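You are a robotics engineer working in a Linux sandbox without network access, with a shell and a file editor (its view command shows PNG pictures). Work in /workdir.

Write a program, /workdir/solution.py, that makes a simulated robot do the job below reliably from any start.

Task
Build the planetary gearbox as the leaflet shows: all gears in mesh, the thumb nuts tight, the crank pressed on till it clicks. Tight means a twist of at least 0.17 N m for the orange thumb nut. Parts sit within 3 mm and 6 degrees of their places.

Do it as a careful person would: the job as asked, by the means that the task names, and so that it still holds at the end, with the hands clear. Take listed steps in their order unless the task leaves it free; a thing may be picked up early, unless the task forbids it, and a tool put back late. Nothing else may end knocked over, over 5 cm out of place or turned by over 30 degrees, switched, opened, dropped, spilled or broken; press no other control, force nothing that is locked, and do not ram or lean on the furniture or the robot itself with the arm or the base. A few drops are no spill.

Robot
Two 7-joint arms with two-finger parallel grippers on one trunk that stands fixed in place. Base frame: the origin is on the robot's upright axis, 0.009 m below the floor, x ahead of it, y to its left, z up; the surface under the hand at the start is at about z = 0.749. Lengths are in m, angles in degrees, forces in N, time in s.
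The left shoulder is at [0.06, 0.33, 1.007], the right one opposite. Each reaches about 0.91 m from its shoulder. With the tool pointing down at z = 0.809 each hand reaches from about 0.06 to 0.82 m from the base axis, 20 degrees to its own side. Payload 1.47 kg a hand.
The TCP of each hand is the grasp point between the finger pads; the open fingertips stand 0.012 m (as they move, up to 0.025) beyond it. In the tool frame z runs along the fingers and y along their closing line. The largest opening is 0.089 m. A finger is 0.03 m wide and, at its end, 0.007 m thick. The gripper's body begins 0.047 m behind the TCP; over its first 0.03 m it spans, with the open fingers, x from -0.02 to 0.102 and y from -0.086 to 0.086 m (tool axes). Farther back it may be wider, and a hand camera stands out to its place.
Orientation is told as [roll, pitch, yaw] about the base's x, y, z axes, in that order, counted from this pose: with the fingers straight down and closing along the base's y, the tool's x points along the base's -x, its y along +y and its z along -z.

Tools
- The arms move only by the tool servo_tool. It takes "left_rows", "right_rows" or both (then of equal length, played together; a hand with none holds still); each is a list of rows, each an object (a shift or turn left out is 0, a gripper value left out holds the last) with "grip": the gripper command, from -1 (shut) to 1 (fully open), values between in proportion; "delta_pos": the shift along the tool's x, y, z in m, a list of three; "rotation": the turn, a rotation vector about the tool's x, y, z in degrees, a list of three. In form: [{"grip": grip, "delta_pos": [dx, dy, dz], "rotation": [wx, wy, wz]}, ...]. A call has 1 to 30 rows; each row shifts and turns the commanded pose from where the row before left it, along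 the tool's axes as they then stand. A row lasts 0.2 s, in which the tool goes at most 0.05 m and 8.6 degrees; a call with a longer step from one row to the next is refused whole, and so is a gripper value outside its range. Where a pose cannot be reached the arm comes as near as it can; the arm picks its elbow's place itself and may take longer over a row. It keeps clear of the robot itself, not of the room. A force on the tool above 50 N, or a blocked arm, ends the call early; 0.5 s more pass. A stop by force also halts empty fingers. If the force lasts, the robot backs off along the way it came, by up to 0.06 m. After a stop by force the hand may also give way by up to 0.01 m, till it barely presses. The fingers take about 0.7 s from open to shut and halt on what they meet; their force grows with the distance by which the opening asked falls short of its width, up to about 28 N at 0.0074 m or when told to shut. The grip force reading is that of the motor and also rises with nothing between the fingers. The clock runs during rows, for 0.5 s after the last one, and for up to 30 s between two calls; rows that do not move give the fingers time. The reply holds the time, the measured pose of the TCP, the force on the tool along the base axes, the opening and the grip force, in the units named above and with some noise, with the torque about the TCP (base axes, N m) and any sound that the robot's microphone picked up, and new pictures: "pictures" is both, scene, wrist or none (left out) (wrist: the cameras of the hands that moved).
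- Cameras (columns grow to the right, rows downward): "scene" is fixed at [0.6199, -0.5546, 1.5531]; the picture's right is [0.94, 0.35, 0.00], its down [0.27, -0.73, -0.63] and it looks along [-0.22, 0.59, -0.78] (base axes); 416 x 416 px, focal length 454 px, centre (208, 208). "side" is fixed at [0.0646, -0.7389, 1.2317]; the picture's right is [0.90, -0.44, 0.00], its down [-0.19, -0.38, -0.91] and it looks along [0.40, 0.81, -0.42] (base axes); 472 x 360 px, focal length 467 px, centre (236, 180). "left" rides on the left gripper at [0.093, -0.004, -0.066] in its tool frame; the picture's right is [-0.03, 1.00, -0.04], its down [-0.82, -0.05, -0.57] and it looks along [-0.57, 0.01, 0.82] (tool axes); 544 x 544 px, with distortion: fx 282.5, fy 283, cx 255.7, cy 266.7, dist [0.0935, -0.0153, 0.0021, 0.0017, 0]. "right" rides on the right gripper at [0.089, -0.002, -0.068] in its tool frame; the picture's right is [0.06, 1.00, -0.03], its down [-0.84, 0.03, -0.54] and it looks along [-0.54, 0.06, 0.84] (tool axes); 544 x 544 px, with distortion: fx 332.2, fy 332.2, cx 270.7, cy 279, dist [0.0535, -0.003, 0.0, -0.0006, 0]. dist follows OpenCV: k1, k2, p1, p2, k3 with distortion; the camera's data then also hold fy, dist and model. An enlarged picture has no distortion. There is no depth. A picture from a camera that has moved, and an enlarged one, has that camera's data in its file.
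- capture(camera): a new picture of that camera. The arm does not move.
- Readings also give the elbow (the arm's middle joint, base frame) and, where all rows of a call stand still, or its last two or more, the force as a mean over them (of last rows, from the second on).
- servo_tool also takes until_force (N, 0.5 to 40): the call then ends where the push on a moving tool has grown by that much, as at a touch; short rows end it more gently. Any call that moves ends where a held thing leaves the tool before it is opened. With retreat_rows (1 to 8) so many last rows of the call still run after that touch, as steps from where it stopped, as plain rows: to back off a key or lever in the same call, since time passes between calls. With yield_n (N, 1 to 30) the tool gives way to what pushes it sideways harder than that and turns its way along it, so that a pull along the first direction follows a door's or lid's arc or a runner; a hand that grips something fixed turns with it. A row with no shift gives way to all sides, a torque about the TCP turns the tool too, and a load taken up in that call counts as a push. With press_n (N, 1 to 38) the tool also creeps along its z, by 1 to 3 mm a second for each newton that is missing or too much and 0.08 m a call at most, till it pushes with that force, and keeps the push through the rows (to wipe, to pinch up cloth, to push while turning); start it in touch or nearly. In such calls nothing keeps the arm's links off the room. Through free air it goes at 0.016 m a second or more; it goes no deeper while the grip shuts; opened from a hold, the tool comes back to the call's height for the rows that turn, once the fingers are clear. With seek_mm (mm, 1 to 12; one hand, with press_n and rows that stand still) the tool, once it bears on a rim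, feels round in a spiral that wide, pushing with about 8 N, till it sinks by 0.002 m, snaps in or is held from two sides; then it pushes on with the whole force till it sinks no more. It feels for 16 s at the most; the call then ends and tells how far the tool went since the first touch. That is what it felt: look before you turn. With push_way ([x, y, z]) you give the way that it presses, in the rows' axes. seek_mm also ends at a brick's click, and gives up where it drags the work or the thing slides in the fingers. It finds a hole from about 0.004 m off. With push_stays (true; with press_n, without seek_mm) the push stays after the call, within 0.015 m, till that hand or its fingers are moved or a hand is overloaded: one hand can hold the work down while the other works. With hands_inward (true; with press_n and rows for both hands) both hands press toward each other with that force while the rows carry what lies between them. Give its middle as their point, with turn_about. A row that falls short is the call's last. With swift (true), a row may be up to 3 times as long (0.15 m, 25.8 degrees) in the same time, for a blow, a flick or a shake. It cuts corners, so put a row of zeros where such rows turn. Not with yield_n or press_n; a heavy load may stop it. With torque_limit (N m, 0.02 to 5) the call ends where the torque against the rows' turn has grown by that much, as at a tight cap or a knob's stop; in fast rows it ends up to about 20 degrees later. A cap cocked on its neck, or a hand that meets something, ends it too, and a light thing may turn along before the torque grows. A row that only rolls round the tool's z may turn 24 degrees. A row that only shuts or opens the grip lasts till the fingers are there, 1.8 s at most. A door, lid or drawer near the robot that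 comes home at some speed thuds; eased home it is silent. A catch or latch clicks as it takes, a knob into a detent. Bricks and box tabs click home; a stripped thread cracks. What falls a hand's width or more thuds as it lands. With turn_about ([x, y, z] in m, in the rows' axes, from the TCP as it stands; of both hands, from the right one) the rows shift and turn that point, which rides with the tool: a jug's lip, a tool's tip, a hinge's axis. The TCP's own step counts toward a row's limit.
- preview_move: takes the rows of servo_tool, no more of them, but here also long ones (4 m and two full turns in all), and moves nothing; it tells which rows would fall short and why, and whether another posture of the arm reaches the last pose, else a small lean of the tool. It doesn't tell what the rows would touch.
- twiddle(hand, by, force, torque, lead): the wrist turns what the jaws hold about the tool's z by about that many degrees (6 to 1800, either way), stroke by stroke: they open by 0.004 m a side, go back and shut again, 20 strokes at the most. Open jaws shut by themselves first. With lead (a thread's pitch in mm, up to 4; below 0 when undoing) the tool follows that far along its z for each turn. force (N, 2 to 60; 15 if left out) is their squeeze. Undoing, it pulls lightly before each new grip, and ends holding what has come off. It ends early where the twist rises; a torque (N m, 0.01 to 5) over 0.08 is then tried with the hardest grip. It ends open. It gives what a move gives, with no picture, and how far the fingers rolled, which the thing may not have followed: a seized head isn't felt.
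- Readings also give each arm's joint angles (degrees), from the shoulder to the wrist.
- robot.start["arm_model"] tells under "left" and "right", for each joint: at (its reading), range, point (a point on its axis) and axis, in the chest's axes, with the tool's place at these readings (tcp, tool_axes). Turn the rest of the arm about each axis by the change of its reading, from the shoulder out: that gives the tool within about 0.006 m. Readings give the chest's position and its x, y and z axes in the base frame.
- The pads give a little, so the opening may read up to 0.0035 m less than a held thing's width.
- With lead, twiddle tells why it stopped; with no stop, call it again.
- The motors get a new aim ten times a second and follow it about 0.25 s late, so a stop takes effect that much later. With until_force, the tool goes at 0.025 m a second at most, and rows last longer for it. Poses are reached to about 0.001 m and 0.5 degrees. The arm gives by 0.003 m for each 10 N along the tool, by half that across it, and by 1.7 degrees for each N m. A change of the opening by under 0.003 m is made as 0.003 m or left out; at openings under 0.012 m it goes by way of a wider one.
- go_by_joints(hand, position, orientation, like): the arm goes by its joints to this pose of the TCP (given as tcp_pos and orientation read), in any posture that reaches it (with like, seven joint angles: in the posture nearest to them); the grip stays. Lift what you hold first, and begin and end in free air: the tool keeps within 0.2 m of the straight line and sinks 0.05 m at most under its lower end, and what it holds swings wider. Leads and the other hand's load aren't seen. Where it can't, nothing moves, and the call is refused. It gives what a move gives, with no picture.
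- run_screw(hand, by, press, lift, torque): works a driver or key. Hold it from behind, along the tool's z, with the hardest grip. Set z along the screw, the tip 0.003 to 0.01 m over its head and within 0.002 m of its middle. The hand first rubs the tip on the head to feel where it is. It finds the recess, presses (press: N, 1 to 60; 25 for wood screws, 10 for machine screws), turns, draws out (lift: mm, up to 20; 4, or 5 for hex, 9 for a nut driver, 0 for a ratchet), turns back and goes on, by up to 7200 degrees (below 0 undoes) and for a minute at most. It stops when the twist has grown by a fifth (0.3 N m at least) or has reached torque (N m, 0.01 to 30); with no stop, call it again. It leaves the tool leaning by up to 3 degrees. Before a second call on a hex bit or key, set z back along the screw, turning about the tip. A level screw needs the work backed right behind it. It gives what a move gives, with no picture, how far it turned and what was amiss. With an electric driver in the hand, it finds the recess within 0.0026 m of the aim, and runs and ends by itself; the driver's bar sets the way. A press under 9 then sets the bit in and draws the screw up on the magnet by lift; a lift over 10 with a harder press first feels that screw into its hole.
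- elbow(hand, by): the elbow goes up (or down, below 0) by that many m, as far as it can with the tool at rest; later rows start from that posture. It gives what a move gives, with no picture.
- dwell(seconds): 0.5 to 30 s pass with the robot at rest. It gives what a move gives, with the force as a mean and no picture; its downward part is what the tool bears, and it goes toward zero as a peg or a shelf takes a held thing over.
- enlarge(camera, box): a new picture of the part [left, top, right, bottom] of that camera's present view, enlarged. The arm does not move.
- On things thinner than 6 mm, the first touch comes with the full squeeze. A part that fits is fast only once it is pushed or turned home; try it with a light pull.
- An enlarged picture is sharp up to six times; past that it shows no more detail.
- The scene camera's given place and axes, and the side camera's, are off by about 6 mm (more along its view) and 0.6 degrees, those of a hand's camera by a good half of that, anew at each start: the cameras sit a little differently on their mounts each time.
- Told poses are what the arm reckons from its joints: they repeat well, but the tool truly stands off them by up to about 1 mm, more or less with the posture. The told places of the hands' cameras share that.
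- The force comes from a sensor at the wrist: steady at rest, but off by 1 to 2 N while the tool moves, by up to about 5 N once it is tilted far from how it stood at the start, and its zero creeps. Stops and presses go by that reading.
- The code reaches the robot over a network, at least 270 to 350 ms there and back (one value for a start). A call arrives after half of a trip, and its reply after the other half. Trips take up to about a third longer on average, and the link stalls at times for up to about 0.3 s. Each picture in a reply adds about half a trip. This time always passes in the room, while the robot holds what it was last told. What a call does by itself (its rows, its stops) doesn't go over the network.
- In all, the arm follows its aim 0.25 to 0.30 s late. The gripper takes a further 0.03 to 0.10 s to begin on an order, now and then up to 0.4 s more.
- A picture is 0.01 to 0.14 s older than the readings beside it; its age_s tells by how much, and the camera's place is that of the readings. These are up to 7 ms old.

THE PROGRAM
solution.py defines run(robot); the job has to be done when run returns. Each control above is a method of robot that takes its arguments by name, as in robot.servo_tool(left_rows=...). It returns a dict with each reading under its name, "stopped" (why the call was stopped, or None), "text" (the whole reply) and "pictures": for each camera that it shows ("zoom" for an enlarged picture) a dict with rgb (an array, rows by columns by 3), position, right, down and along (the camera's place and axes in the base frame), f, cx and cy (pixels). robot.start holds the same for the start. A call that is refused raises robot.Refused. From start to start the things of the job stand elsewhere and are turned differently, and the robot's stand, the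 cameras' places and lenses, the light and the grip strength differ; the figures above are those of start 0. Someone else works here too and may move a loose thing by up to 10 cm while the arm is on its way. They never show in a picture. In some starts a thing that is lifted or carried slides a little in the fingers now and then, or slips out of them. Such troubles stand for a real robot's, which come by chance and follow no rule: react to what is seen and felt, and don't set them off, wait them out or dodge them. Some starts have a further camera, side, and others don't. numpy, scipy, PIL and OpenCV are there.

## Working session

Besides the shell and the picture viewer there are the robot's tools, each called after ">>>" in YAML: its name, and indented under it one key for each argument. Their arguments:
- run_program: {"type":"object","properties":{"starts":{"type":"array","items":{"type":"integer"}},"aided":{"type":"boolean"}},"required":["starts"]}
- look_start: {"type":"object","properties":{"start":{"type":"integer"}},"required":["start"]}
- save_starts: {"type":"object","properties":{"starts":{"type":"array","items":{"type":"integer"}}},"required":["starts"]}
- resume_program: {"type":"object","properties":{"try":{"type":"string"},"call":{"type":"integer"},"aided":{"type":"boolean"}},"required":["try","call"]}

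Start 0 reads:
clock: 0.0
left_tcp_pos: [0.3634, 0.146, 1.1063]
left_orientation: [0.0, 0.0, 0.0]
left_wrist_force: [0.0, 0.0, 0.0]
left_wrist_torque: [0.0, 0.0, 0.0]
left_finger_gap: 0.089
left_grasp_force: 0.1
left_joint angles: [63.0, -26.1, -23.8, 116.6, -10.3, 87.6, -138.2]
left_elbow: [0.04, 0.416, 1.2912]
right_tcp_pos: [0.3719, -0.1234, 1.0926]
right_orientation: [0.0, 0.0, 0.0]
right_wrist_force: [0.0, 0.0, 0.0]
right_wrist_torque: [0.0, 0.0, 0.0]
right_finger_gap: 0.089
right_grasp_force: 0.1
right_joint angles: [57.3, -21.5, -19.0, 116.3, -6.9, 84.1, -139.8]
right_elbow: [0.0409, -0.3909, 1.298]
chest position: [0.0, 0.0001, 1.0071]
chest axes: [[1.0, 0.0001, 0.0], [-0.0001, 1.0, 0.0], [0.0, 0.0, 1.0]]
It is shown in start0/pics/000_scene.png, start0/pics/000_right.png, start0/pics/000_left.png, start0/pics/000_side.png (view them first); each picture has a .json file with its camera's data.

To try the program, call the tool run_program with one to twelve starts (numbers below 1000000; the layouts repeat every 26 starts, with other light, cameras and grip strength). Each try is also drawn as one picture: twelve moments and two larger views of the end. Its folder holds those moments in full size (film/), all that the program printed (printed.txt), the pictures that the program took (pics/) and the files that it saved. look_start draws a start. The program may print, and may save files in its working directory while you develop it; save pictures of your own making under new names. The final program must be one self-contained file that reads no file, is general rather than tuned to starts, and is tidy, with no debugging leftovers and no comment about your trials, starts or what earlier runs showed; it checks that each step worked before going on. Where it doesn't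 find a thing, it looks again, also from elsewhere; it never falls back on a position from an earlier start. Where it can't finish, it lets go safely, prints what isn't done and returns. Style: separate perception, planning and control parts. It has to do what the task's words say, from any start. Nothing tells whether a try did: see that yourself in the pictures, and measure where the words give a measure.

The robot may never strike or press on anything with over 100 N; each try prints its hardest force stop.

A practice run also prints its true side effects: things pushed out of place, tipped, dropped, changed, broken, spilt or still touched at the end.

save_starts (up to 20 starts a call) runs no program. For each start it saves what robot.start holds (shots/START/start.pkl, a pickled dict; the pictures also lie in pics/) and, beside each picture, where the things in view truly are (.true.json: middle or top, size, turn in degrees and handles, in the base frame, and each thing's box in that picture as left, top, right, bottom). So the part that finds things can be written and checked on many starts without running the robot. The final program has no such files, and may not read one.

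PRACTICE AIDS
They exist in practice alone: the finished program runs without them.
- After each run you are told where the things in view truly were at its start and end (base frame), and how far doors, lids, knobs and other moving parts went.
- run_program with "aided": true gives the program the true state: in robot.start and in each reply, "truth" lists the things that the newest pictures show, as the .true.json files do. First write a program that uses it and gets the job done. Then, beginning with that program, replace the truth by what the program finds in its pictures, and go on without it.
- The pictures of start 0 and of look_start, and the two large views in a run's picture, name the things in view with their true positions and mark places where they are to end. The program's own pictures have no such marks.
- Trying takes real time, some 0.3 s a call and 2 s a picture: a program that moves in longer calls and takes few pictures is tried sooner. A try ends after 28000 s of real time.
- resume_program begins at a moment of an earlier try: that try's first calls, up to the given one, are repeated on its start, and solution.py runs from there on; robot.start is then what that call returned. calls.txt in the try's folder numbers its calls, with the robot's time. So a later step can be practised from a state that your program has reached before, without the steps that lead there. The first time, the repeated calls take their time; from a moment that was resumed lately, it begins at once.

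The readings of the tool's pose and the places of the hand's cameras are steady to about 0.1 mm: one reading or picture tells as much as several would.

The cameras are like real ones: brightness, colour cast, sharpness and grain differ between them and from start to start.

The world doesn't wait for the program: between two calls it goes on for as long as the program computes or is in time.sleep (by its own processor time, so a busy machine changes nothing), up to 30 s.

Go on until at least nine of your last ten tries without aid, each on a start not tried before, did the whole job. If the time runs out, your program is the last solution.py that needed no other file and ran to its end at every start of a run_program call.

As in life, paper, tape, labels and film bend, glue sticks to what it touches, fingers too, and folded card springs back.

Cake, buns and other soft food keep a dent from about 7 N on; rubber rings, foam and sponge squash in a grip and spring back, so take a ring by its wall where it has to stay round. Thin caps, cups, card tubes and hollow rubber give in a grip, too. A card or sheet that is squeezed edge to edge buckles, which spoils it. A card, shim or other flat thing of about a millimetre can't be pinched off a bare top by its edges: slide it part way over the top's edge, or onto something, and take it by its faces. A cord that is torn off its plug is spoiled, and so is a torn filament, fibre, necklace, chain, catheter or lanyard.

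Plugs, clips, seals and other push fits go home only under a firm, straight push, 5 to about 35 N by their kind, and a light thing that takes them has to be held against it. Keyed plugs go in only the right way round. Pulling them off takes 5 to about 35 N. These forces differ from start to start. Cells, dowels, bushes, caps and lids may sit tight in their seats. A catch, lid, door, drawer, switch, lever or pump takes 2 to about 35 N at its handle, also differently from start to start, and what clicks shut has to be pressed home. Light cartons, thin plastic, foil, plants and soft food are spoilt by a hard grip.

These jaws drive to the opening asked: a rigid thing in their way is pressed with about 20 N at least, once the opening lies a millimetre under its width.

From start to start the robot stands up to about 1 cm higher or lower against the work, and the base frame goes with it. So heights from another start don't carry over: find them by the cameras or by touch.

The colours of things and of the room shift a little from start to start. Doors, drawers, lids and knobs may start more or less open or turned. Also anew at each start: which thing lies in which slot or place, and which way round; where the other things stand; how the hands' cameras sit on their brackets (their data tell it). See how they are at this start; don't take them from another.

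```bash
cd /workdir && ls -laR . | head -50 && cat start0/pics/*.json; nproc; free -g; python3 -c "import cv2,scipy,numpy;print(cv2.__version__,scipy.__version__,numpy.__version__)"; pip list 2>/dev/null
```

```text
.:
total 16
drwxr-xr-x  4 agent agent 4096 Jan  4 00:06 .
drwxr-xr-x 22 root  root  4096 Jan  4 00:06 ..
drwxr-xr-x  2 agent agent 4096 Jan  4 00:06 pics
drwxr-xr-x  3 agent agent 4096 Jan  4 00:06 start0

./pics:
total 8
drwxr-xr-x 2 agent agent 4096 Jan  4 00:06 .
drwxr-xr-x 4 agent agent 4096 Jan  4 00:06 ..

./start0:
total 12
drwxr-xr-x 3 agent agent 4096 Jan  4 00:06 .
drwxr-xr-x 4 agent agent 4096 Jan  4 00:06 ..
drwxr-xr-x 2 agent agent 4096 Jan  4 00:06 pics

./start0/pics:
total 1328
drwxr-xr-x 2 agent agent   4096 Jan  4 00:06 .
drwxr-xr-x 3 agent agent   4096 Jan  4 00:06 ..
-rw-r--r-- 1 agent agent    275 Jan  1  1970 000_left.json
-rw-r--r-- 1 agent agent 430451 Jan  1  1970 000_left.png
-rw-r--r-- 1 agent agent    274 Jan  1  1970 000_right.json
-rw-r--r-- 1 agent agent 405412 Jan  1  1970 000_right.png
-rw-r--r-- 1 agent agent    198 Jan  1  1970 000_scene.json
-rw-r--r-- 1 agent agent 240745 Jan  1  1970 000_scene.png
-rw-r--r-- 1 agent agent    199 Jan  1  1970 000_side.json
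-rw-r--r-- 1 agent agent 253943 Jan  1  1970 000_side.png
{"position": [0.2701, 0.1414, 1.1733], "right": [0.0284, 0.9989, 0.0372], "down": [0.8219, -0.0446, 0.5679], "along": [0.569, 0.0144, -0.8223], "f": 282.5, "cx": 255.7, "cy": 266.7, "fy": 283.0, "dist": [0.0935, -0.0153, 0.0021, 0.0017, 0], "model": "radial", "age_s": 0.018}{"position": [0.2826, -0.1249, 1.1612], "right": [-0.0603, 0.9976, 0.0329], "down": [0.8387, 0.0327, 0.5437], "along": [0.5413, 0.0602, -0.8386], "f": 332.2, "cx": 270.7, "cy": 279.0, "fy": 332.2, "dist": [0.0535, -0.003, 0.0, -0.0006, 0], "model": "radial", "age_s": 0.024}{"position": [0.6199, -0.5546, 1.5531], "right": [0.9367, 0.3501, 0.0], "down": [0.2726, -0.7295, -0.6273], "along": [-0.2196, 0.5876, -0.7788], "f": 454.5, "cx": 208.0, "cy": 208.0, "age_s": 0.075}{"position": [0.0646, -0.7389, 1.2317], "right": [0.8986, -0.4389, 0.0], "down": [-0.1852, -0.3791, -0.9066], "along": [0.3979, 0.8147, -0.4219], "f": 466.7, "cx": 236.0, "cy": 180.0, "age_s": 0.116}2
               total        used        free      shared  buff/cache   available
Mem:               3           0           3           0           0           3
Swap:              0           0           0
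4.12.0 1.16.1 2.3.5
```

View /workdir/start0/pics/000_scene.png

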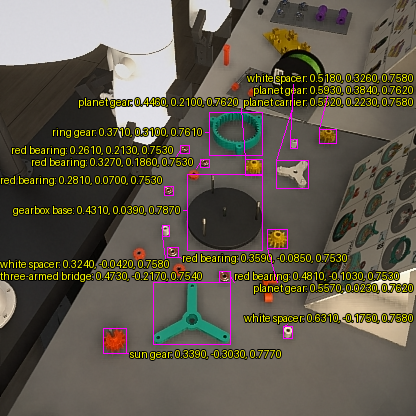

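View /workdir/start0/pics/000_right.png

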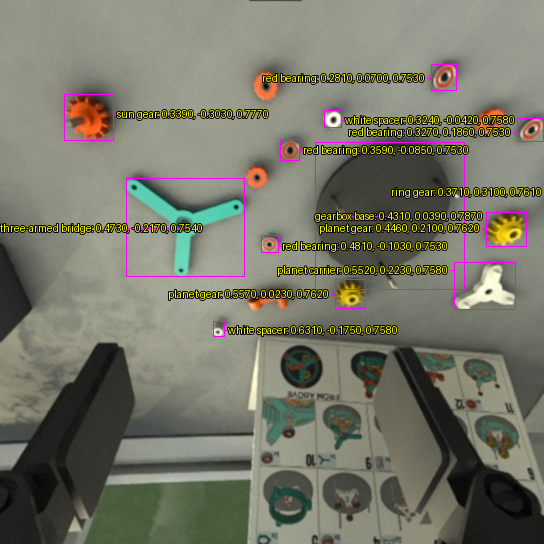

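View /workdir/start0/pics/000_left.png

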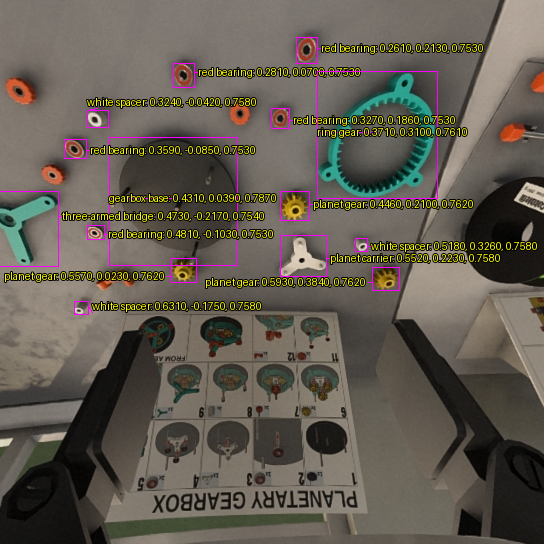

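View /workdir/start0/pics/000_side.png

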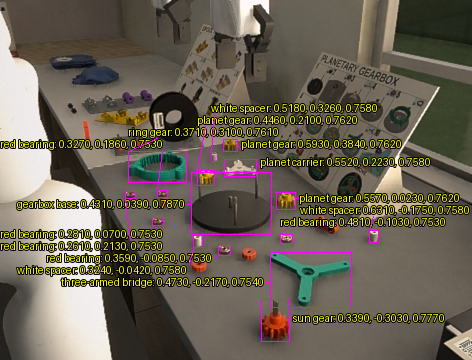

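>>> save_starts:
  starts: [0,1,2,3,4,5,6,7,8,9,10,11,12,13,14,15,16,17,18,19]

```text
shots/0: start.pkl, pics/000_scene.true.json, pics/000_right.true.json, pics/000_left.true.json, pics/000_side.true.json
shots/1: start.pkl, pics/000_scene.true.json, pics/000_right.true.json, pics/000_left.true.json, pics/000_side.true.json
shots/2: start.pkl, pics/000_scene.true.json, pics/000_right.true.json, pics/000_left.true.json, pics/000_side.true.json
shots/3: start.pkl, pics/000_scene.true.json, pics/000_right.true.json, pics/000_left.true.json, pics/000_side.true.json
shots/4: start.pkl, pics/000_scene.true.json, pics/000_right.true.json, pics/000_left.true.json, pics/000_side.true.json
shots/5: start.pkl, pics/000_scene.true.json, pics/000_right.true.json, pics/000_left.true.json, pics/000_side.true.json
shots/6: start.pkl, pics/000_scene.true.json, pics/000_right.true.json, pics/000_left.true.json, pics/000_side.true.json
shots/7: start.pkl, pics/000_scene.true.json, pics/000_right.true.json, pics/000_left.true.json, pics/000_side.true.json
shots/8: start.pkl, pics/000_scene.true.json, pics/000_right.true.json, pics/000_left.true.json, pics/000_side.true.json
shots/9: start.pkl, pics/000_scene.true.json, pics/000_right.true.json, pics/000_left.true.json, pics/000_side.true.json
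shots/10: start.pkl, pics/000_scene.true.json, pics/000_right.true.json, pics/000_left.true.json, pics/000_side.true.json
shots/11: start.pkl, pics/000_scene.true.json, pics/000_right.true.json, pics/000_left.true.json, pics/000_side.true.json
shots/12: start.pkl, pics/000_scene.true.json, pics/000_right.true.json, pics/000_left.true.json, pics/000_side.true.json
shots/13: start.pkl, pics/000_scene.true.json, pics/000_right.true.json, pics/000_left.true.json, pics/000_side.true.json
shots/14: start.pkl, pics/000_scene.true.json, pics/000_right.true.json, pics/000_left.true.json, pics/000_side.true.json
shots/15: start.pkl, pics/000_scene.true.json, pics/000_right.true.json, pics/000_left.true.json, pics/000_side.true.json
shots/16: start.pkl, pics/000_scene.true.json, pics/000_right.true.json, pics/000_left.true.json, pics/000_side.true.json
shots/17: start.pkl, pics/000_scene.true.json, pics/000_right.true.json, pics/000_left.true.json, pics/000_side.true.json
shots/18: start.pkl, pics/000_scene.true.json, pics/000_right.true.json, pics/000_left.true.json, pics/000_side.true.json
shots/19: start.pkl, pics/000_scene.true.json, pics/000_right.true.json, pics/000_left.true.json, pics/000_side.true.json
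```

```bash
cd /workdir && ls -R shots | head -40; cat shots/0/pics/*scene.true.json
```

```text
shots:
0
1
10
11
12
13
14
15
16
17
18
19
2
3
4
5
6
7
8
9

shots/0:
pics
start.pkl

shots/0/pics:
000_left.json
000_left.png
000_left.true.json
000_right.json
000_right.png
000_right.true.json
000_scene.json
000_scene.png
000_scene.true.json
000_side.json
000_side.png
000_side.true.json

{"time_s": 0.0, "things": [{"name": "gearbox base", "centre": [0.431, 0.039, 0.787], "size": [0.168, 0.168, 0.075], "yaw": -78.0, "tilt": 0, "foot_top_z": [0.749, 0.824], "box": [187, 174, 262, 250]}, {"name": "red bearing", "centre": [0.481, -0.103, 0.753], "size": [0.022, 0.022, 0.007], "yaw": 104.0, "tilt": 0, "foot_top_z": [0.749, 0.756], "box": [219, 271, 230, 282]}, {"name": "red bearing", "centre": [0.359, -0.085, 0.753], "size": [0.022, 0.022, 0.007], "yaw": 155.0, "tilt": 0, "foot_top_z": [0.749, 0.756], "box": [167, 247, 178, 257]}, {"name": "red bearing", "centre": [0.281, 0.07, 0.753], "size": [0.022, 0.022, 0.007], "yaw": 145.0, "tilt": 0, "foot_top_z": [0.749, 0.756], "box": [164, 186, 173, 195]}, {"name": "red bearing", "centre": [0.327, 0.186, 0.753], "size": [0.022, 0.022, 0.007], "yaw": -36.0, "tilt": 0, "foot_top_z": [0.749, 0.756], "box": [200, 159, 209, 167]}, {"name": "red bearing", "centre": [0.261, 0.213, 0.753], "size": [0.022, 0.022, 0.007], "yaw": 35.0, "tilt": 0, "foot_top_z": [0.749, 0.756], "box": [180, 145, 189, 153]}, {"name": "planet carrier", "centre": [0.552, 0.223, 0.758], "size": [0.074, 0.082, 0.018], "yaw": -50.0, "tilt": 0, "foot_top_z": [0.749, 0.768], "box": [276, 160, 308, 188]}, {"name": "ring gear", "centre": [0.371, 0.31, 0.761], "size": [0.141, 0.143, 0.024], "yaw": -157.0, "tilt": 0, "foot_top_z": [0.749, 0.773], "box": [209, 112, 262, 155]}, {"name":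 "planet gear", "centre": [0.557, 0.023, 0.762], "size": [0.041, 0.041, 0.025], "yaw": 29.0, "tilt": 0, "foot_top_z": [0.749, 0.774], "box": [267, 229, 287, 248]}, {"name": "planet gear", "centre": [0.593, 0.384, 0.762], "size": [0.041, 0.041, 0.025], "yaw": -69.0, "tilt": 0, "foot_top_z": [0.749, 0.774], "box": [319, 129, 336, 143]}, {"name": "planet gear", "centre": [0.446, 0.21, 0.762], "size": [0.041, 0.041, 0.025], "yaw": 35.0, "tilt": 0, "foot_top_z": [0.749, 0.774], "box": [245, 159, 262, 175]}, {"name": "sun gear", "centre": [0.339, -0.303, 0.777], "size": [0.041, 0.041, 0.056], "yaw": 14.0, "tilt": 0, "foot_top_z": [0.749, 0.805], "box": [103, 328, 126, 353]}, {"name": "three-armed bridge", "centre": [0.473, -0.217, 0.754], "size": [0.141, 0.125, 0.009], "yaw": -99.0, "tilt": 0, "foot_top_z": [0.749, 0.758], "box": [153, 282, 230, 344]}, {"name": "white spacer", "centre": [0.518, 0.326, 0.758], "size": [0.015, 0.015, 0.018], "yaw": 168.0, "tilt": 0, "foot_top_z": [0.749, 0.767], "box": [290, 139, 297, 148]}, {"name": "white spacer", "centre": [0.631, -0.175, 0.758], "size": [0.015, 0.015, 0.018], "yaw": -167.0, "tilt": 0, "foot_top_z": [0.749, 0.767], "box": [283, 326, 292, 338]}, {"name": "white spacer", "centre": [0.324, -0.042, 0.758], "size": [0.015, 0.015, 0.018], "yaw": 93.0, "tilt": 0, "foot_top_z": [0.749, 0.767], "box": [162, 225, 169, 236]}]}
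```

>>> save_starts:
  starts: [20,21,22,23,24,25,26,27,28,29,30,31,32,33,34,35,36,37,38,39]

```text
shots/20: start.pkl, pics/000_scene.true.json, pics/000_right.true.json, pics/000_left.true.json, pics/000_side.true.json
shots/21: start.pkl, pics/000_scene.true.json, pics/000_right.true.json, pics/000_left.true.json, pics/000_side.true.json
shots/22: start.pkl, pics/000_scene.true.json, pics/000_right.true.json, pics/000_left.true.json, pics/000_side.true.json
shots/23: start.pkl, pics/000_scene.true.json, pics/000_right.true.json, pics/000_left.true.json, pics/000_side.true.json
shots/24: start.pkl, pics/000_scene.true.json, pics/000_right.true.json, pics/000_left.true.json, pics/000_side.true.json
shots/25: start.pkl, pics/000_scene.true.json, pics/000_right.true.json, pics/000_left.true.json, pics/000_side.true.json
shots/26: start.pkl, pics/000_scene.true.json, pics/000_right.true.json, pics/000_left.true.json, pics/000_side.true.json
shots/27: start.pkl, pics/000_scene.true.json, pics/000_right.true.json, pics/000_left.true.json, pics/000_side.true.json
shots/28: start.pkl, pics/000_scene.true.json, pics/000_right.true.json, pics/000_left.true.json, pics/000_side.true.json
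shots/29: start.pkl, pics/000_scene.true.json, pics/000_right.true.json, pics/000_left.true.json, pics/000_side.true.json
shots/30: start.pkl, pics/000_scene.true.json, pics/000_right.true.json, pics/000_left.true.json, pics/000_side.true.json
shots/31: start.pkl, pics/000_scene.true.json, pics/000_right.true.json, pics/000_left.true.json, pics/000_side.true.json
shots/32: start.pkl, pics/000_scene.true.json, pics/000_right.true.json, pics/000_left.true.json, pics/000_side.true.json
shots/33: start.pkl, pics/000_scene.true.json, pics/000_right.true.json, pics/000_left.true.json, pics/000_side.true.json
shots/34: start.pkl, pics/000_scene.true.json, pics/000_right.true.json, pics/000_left.true.json, pics/000_side.true.json
shots/35: start.pkl, pics/000_scene.true.json, pics/000_right.true.json, pics/000_left.true.json, pics/000_side.true.json
shots/36: start.pkl, pics/000_scene.true.json, pics/000_right.true.json, pics/000_left.true.json, pics/000_side.true.json
shots/37: start.pkl, pics/000_scene.true.json, pics/000_right.true.json, pics/000_left.true.json, pics/000_side.true.json
shots/38: start.pkl, pics/000_scene.true.json, pics/000_right.true.json, pics/000_left.true.json, pics/000_side.true.json
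shots/39: start.pkl, pics/000_scene.true.json, pics/000_right.true.json, pics/000_left.true.json, pics/000_side.true.json
```

```bash
cd /workdir && python3 -c "
import pickle,json,glob,collections
s=pickle.load(open('shots/0/start.pkl','rb'))
for k,v in s.items():
    if k=='pictures':
        for c,p in v.items(): print(c,{a:(b if a!='rgb' else b.shape) for a,b in p.items()})
    else: print(k,repr(v))
names=collections.Counter()
for f in glob.glob('shots/*/pics/*.true.json'):
    d=json.load(open(f))
    for t in d['things']: names[(t['name'],tuple(t['size']),tuple(sorted(t.keys())))]+=1
    names[tuple(d.keys())]+=1
for k,v in names.items(): print(k,v)
"
ls shots/*/pics/*side.png | wc -l; which gcc g++ cc; python3 -V; python3 -c "import torch" ; python3 -c "import matplotlib"; python3 -c "import sklearn"; python3 -c "import mujoco"; python3 -c "import numba"
```

```text
stopped None
text 'clock: 0.0\nleft_tcp_pos: [0.3634, 0.146, 1.1063]\nleft_orientation: [0.0, 0.0, 0.0]\nleft_wrist_force: [0.0, 0.0, 0.0]\nleft_wrist_torque: [0.0, 0.0, 0.0]\nleft_finger_gap: 0.089\nleft_grasp_force: 0.1\nleft_joint angles: [63.0, -26.1, -23.8, 116.6, -10.3, 87.6, -138.2]\nleft_elbow: [0.04, 0.416, 1.2912]\nright_tcp_pos: [0.3719, -0.1234, 1.0926]\nright_orientation: [0.0, 0.0, 0.0]\nright_wrist_force: [0.0, 0.0, 0.0]\nright_wrist_torque: [0.0, 0.0, 0.0]\nright_finger_gap: 0.089\nright_grasp_force: 0.1\nright_joint angles: [57.3, -21.5, -19.0, 116.3, -6.9, 84.1, -139.8]\nright_elbow: [0.0409, -0.3909, 1.298]\nchest position: [0.0, 0.0001, 1.0071]\nchest axes: [[1.0, 0.0001, 0.0], [-0.0001, 1.0, 0.0], [0.0, 0.0, 1.0]]'
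clock 0.0
left_tcp_pos [0.3634, 0.146, 1.1063]
left_orientation [0.0, 0.0, 0.0]
left_wrist_force [0.0, 0.0, 0.0]
left_wrist_torque [0.0, 0.0, 0.0]
left_finger_gap 0.089
left_grasp_force 0.1
left_joint angles [63.0, -26.1, -23.8, 116.6, -10.3, 87.6, -138.2]
left_elbow [0.04, 0.416, 1.2912]
right_tcp_pos [0.3719, -0.1234, 1.0926]
right_orientation [0.0, 0.0, 0.0]
right_wrist_force [0.0, 0.0, 0.0]
right_wrist_torque [0.0, 0.0, 0.0]
right_finger_gap 0.089
right_grasp_force 0.1
right_joint angles [57.3, -21.5, -19.0, 116.3, -6.9, 84.1, -139.8]
right_elbow [0.0409, -0.3909, 1.298]
chest position [0.0, 0.0001, 1.0071]
chest axes [[1.0, 0.0001, 0.0], [-0.0001, 1.0, 0.0], [0.0, 0.0, 1.0]]
scene {'position': array([ 0.6199, -0.5546,  1.5531]), 'right': array([0.9367, 0.3501, 0.    ]), 'down': array([ 0.2726, -0.7295, -0.6273]), 'along': array([-0.2196,  0.5876, -0.7788]), 'f': 454.5, 'cx': 208.0, 'cy': 208.0, 'age_s': 0.075, 'rgb': (416, 416, 3)}
right {'position': array([ 0.2826, -0.1249,  1.1612]), 'right': array([-0.0603,  0.9976,  0.0329]), 'down': array([0.8387, 0.0327, 0.5437]), 'along': array([ 0.5413,  0.0602, -0.8386]), 'f': 332.2, 'cx': 270.7, 'cy': 279.0, 'fy': 332.2, 'dist': array([ 0.0535, -0.003 ,  0.    , -0.0006,  0.    ]), 'model': 'radial', 'age_s': 0.024, 'rgb': (544, 544, 3)}
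left {'position': array([0.2701, 0.1414, 1.1733]), 'right': array([0.0284, 0.9989, 0.0372]), 'down': array([ 0.8219, -0.0446,  0.5679]), 'along': array([ 0.569 ,  0.0144, -0.8223]), 'f': 282.5, 'cx': 255.7, 'cy': 266.7, 'fy': 283.0, 'dist': array([ 0.0935, -0.0153,  0.0021,  0.0017,  0.    ]), 'model': 'radial', 'age_s': 0.018, 'rgb': (544, 544, 3)}
side {'position': array([ 0.0646, -0.7389,  1.2317]), 'right': array([ 0.8986, -0.4389,  0.    ]), 'down': array([-0.1852, -0.3791, -0.9066]), 'along': array([ 0.3979,  0.8147, -0.4219]), 'f': 466.7, 'cx': 236.0, 'cy': 180.0, 'age_s': 0.116, 'rgb': (360, 472, 3)}
arm_model {'left': {'at': [62.99, -26.13, -23.85, 116.57, -10.26, 87.64, -138.21], 'range': [[-175.0, 175.0], [-116.0, 118.0], [-175.0, 175.0], [-3.0, 181.0], [-175.0, 175.0], [-95.0, 178.0], [-175.0, 175.0]], 'point': [[0.06, 0.33, 0.0], [0.06, 0.33, 0.0], [0.0014, 0.445, 0.2631], [0.0399, 0.4162, 0.2842], [0.3067, 0.1964, 0.3462], [0.3067, 0.1964, 0.3462], [0.3633, 0.1458, 0.2492]], 'axis': [[0.0, 0.0, -1.0], [0.891, 0.4541, 0.0], [0.2, -0.3923, -0.8978], [0.6501, 0.7387, -0.178], [-0.7451, 0.6656, 0.0414], [0.6662, 0.7458, -0.0001], [0.0001, 0.0, 1.0]], 'slides': [False, False, False, False, False, False, False], 'tcp': [0.3633, 0.1458, 0.0994], 'tool_axes': [[-1.0, -0.0003, 0.0001], [-0.0003, 1.0, 0.0], [-0.0001, 0.0, -1.0]]}, 'right': {'at': [57.29, -21.48, -19.01, 116.29, -6.89, 84.12, -139.78], 'range': [[-175.0, 175.0], [-116.0, 118.0], [-175.0, 175.0], [-3.0, 181.0], [-175.0, 175.0], [-95.0, 178.0], [-175.0, 175.0]], 'point': [[0.06, -0.33, 0.0], [0.06, -0.33, 0.0], [0.002, -0.4203, 0.2727], [0.0414, -0.3906, 0.2908], [0.3135, -0.1726, 0.3325], [0.3135, -0.1726, 0.3325], [0.3716, -0.1235, 0.2355]], 'axis': [[0.0, 0.0, 1.0], [-0.8415, 0.5403, 0.0], [-0.1978,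 -0.3081, 0.9306], [-0.6318, 0.7659, 0.1193], [0.7596, 0.6424, -0.1019], [-0.6458, 0.7635, -0.0001], [0.0005, 0.0003, -1.0]], 'slides': [False, False, False, False, False, False, False], 'tcp': [0.3717, -0.1235, 0.0857], 'tool_axes': [[-1.0, -0.0001, -0.0005], [-0.0001, 1.0, 0.0003], [0.0005, 0.0003, -1.0]]}}
('gearbox base', (0.168, 0.168, 0.075), ('box', 'centre', 'foot_top_z', 'name', 'size', 'tilt', 'yaw')) 159
('red bearing', (0.022, 0.022, 0.007), ('box', 'centre', 'foot_top_z', 'name', 'size', 'tilt', 'yaw')) 674
('planet carrier', (0.074, 0.082, 0.018), ('box', 'centre', 'foot_top_z', 'name', 'size', 'tilt', 'yaw')) 142
('ring gear', (0.141, 0.143, 0.024), ('box', 'centre', 'foot_top_z', 'name', 'size', 'tilt', 'yaw')) 127
('planet gear', (0.041, 0.041, 0.025), ('box', 'centre', 'foot_top_z', 'name', 'size', 'tilt', 'yaw')) 386
('sun gear', (0.041, 0.041, 0.056), ('box', 'centre', 'foot_top_z', 'name', 'size', 'tilt', 'yaw')) 142
('three-armed bridge', (0.141, 0.125, 0.009), ('box', 'centre', 'foot_top_z', 'name', 'size', 'tilt', 'yaw')) 151
('white spacer', (0.015, 0.015, 0.018), ('box', 'centre', 'foot_top_z', 'name', 'size', 'tilt', 'yaw')) 385
('time_s', 'things') 160
('red bearing', (0.022, 0.022, 0.007), ('centre', 'foot_top_z', 'name', 'size', 'tilt', 'yaw')) 126
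('planet gear', (0.041, 0.041, 0.025), ('centre', 'foot_top_z', 'name', 'size', 'tilt', 'yaw')) 94
('white spacer', (0.015, 0.015, 0.018), ('centre', 'foot_top_z', 'name', 'size', 'tilt', 'yaw')) 95
('sun gear', (0.041, 0.041, 0.056), ('centre', 'foot_top_z', 'name', 'size', 'tilt', 'yaw')) 18
('three-armed bridge', (0.141, 0.125, 0.009), ('centre', 'foot_top_z', 'name', 'size', 'tilt', 'yaw')) 9
('planet carrier', (0.074, 0.082, 0.018), ('centre', 'foot_top_z', 'name', 'size', 'tilt', 'yaw')) 18
('ring gear', (0.141, 0.143, 0.024), ('centre', 'foot_top_z', 'name', 'size', 'tilt', 'yaw')) 33
('gearbox base', (0.168, 0.168, 0.075), ('centre', 'foot_top_z', 'name', 'size', 'tilt', 'yaw')) 1
40
Python 3.13.15which: no gcc in (/usr/local/sbin:/usr/local/bin:/usr/sbin:/usr/bin:/sbin:/bin)
which: no g++ in (/usr/local/sbin:/usr/local/bin:/usr/sbin:/usr/bin:/sbin:/bin)
which: no cc in (/usr/local/sbin:/usr/local/bin:/usr/sbin:/usr/bin:/sbin:/bin)
Traceback (most recent call last):
  File "<string>", line 1, in <module>
    import torch
ModuleNotFoundError: No module named 'torch'
Traceback (most recent call last):
  File "<string>", line 1, in <module>
    import matplotlib
ModuleNotFoundError: No module named 'matplotlib'
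Traceback (most recent call last):
  File "<string>", line 1, in <module>
    import sklearn
ModuleNotFoundError: No module named 'sklearn'
Traceback (most recent call last):
  File "<string>", line 1, in <module>
    import numba
ModuleNotFoundError: No module named 'numba'
```

```bash
cd /workdir && mkdir -p v && python3 -c "
from PIL import Image
import numpy as np
for k in range(3):
    ims=[np.array(Image.open(f'shots/{i}/pics/000_scene.png').convert('RGB')) for i in range(9*k,9*k+9)]
    print([i.shape for i in ims])
    ims=[np.array(Image.fromarray(i).resize((520,520))) for i in ims]
    Image.fromarray(np.vstack([np.hstack(ims[3*r:3*r+3]) for r in range(3)])).save(f'v/sc{k}.png')
"
```

```text
[(416, 416, 3), (416, 416, 3), (416, 416, 3), (416, 416, 3), (416, 416, 3), (416, 416, 3), (416, 416, 3), (416, 416, 3), (416, 416, 3)]
[(416, 416, 3), (416, 416, 3), (416, 416, 3), (416, 416, 3), (416, 416, 3), (416, 416, 3), (416, 416, 3), (416, 416, 3), (416, 416, 3)]
[(416, 416, 3), (416, 416, 3), (416, 416, 3), (416, 416, 3), (416, 416, 3), (416, 416, 3), (416, 416, 3), (416, 416, 3), (416, 416, 3)]
```

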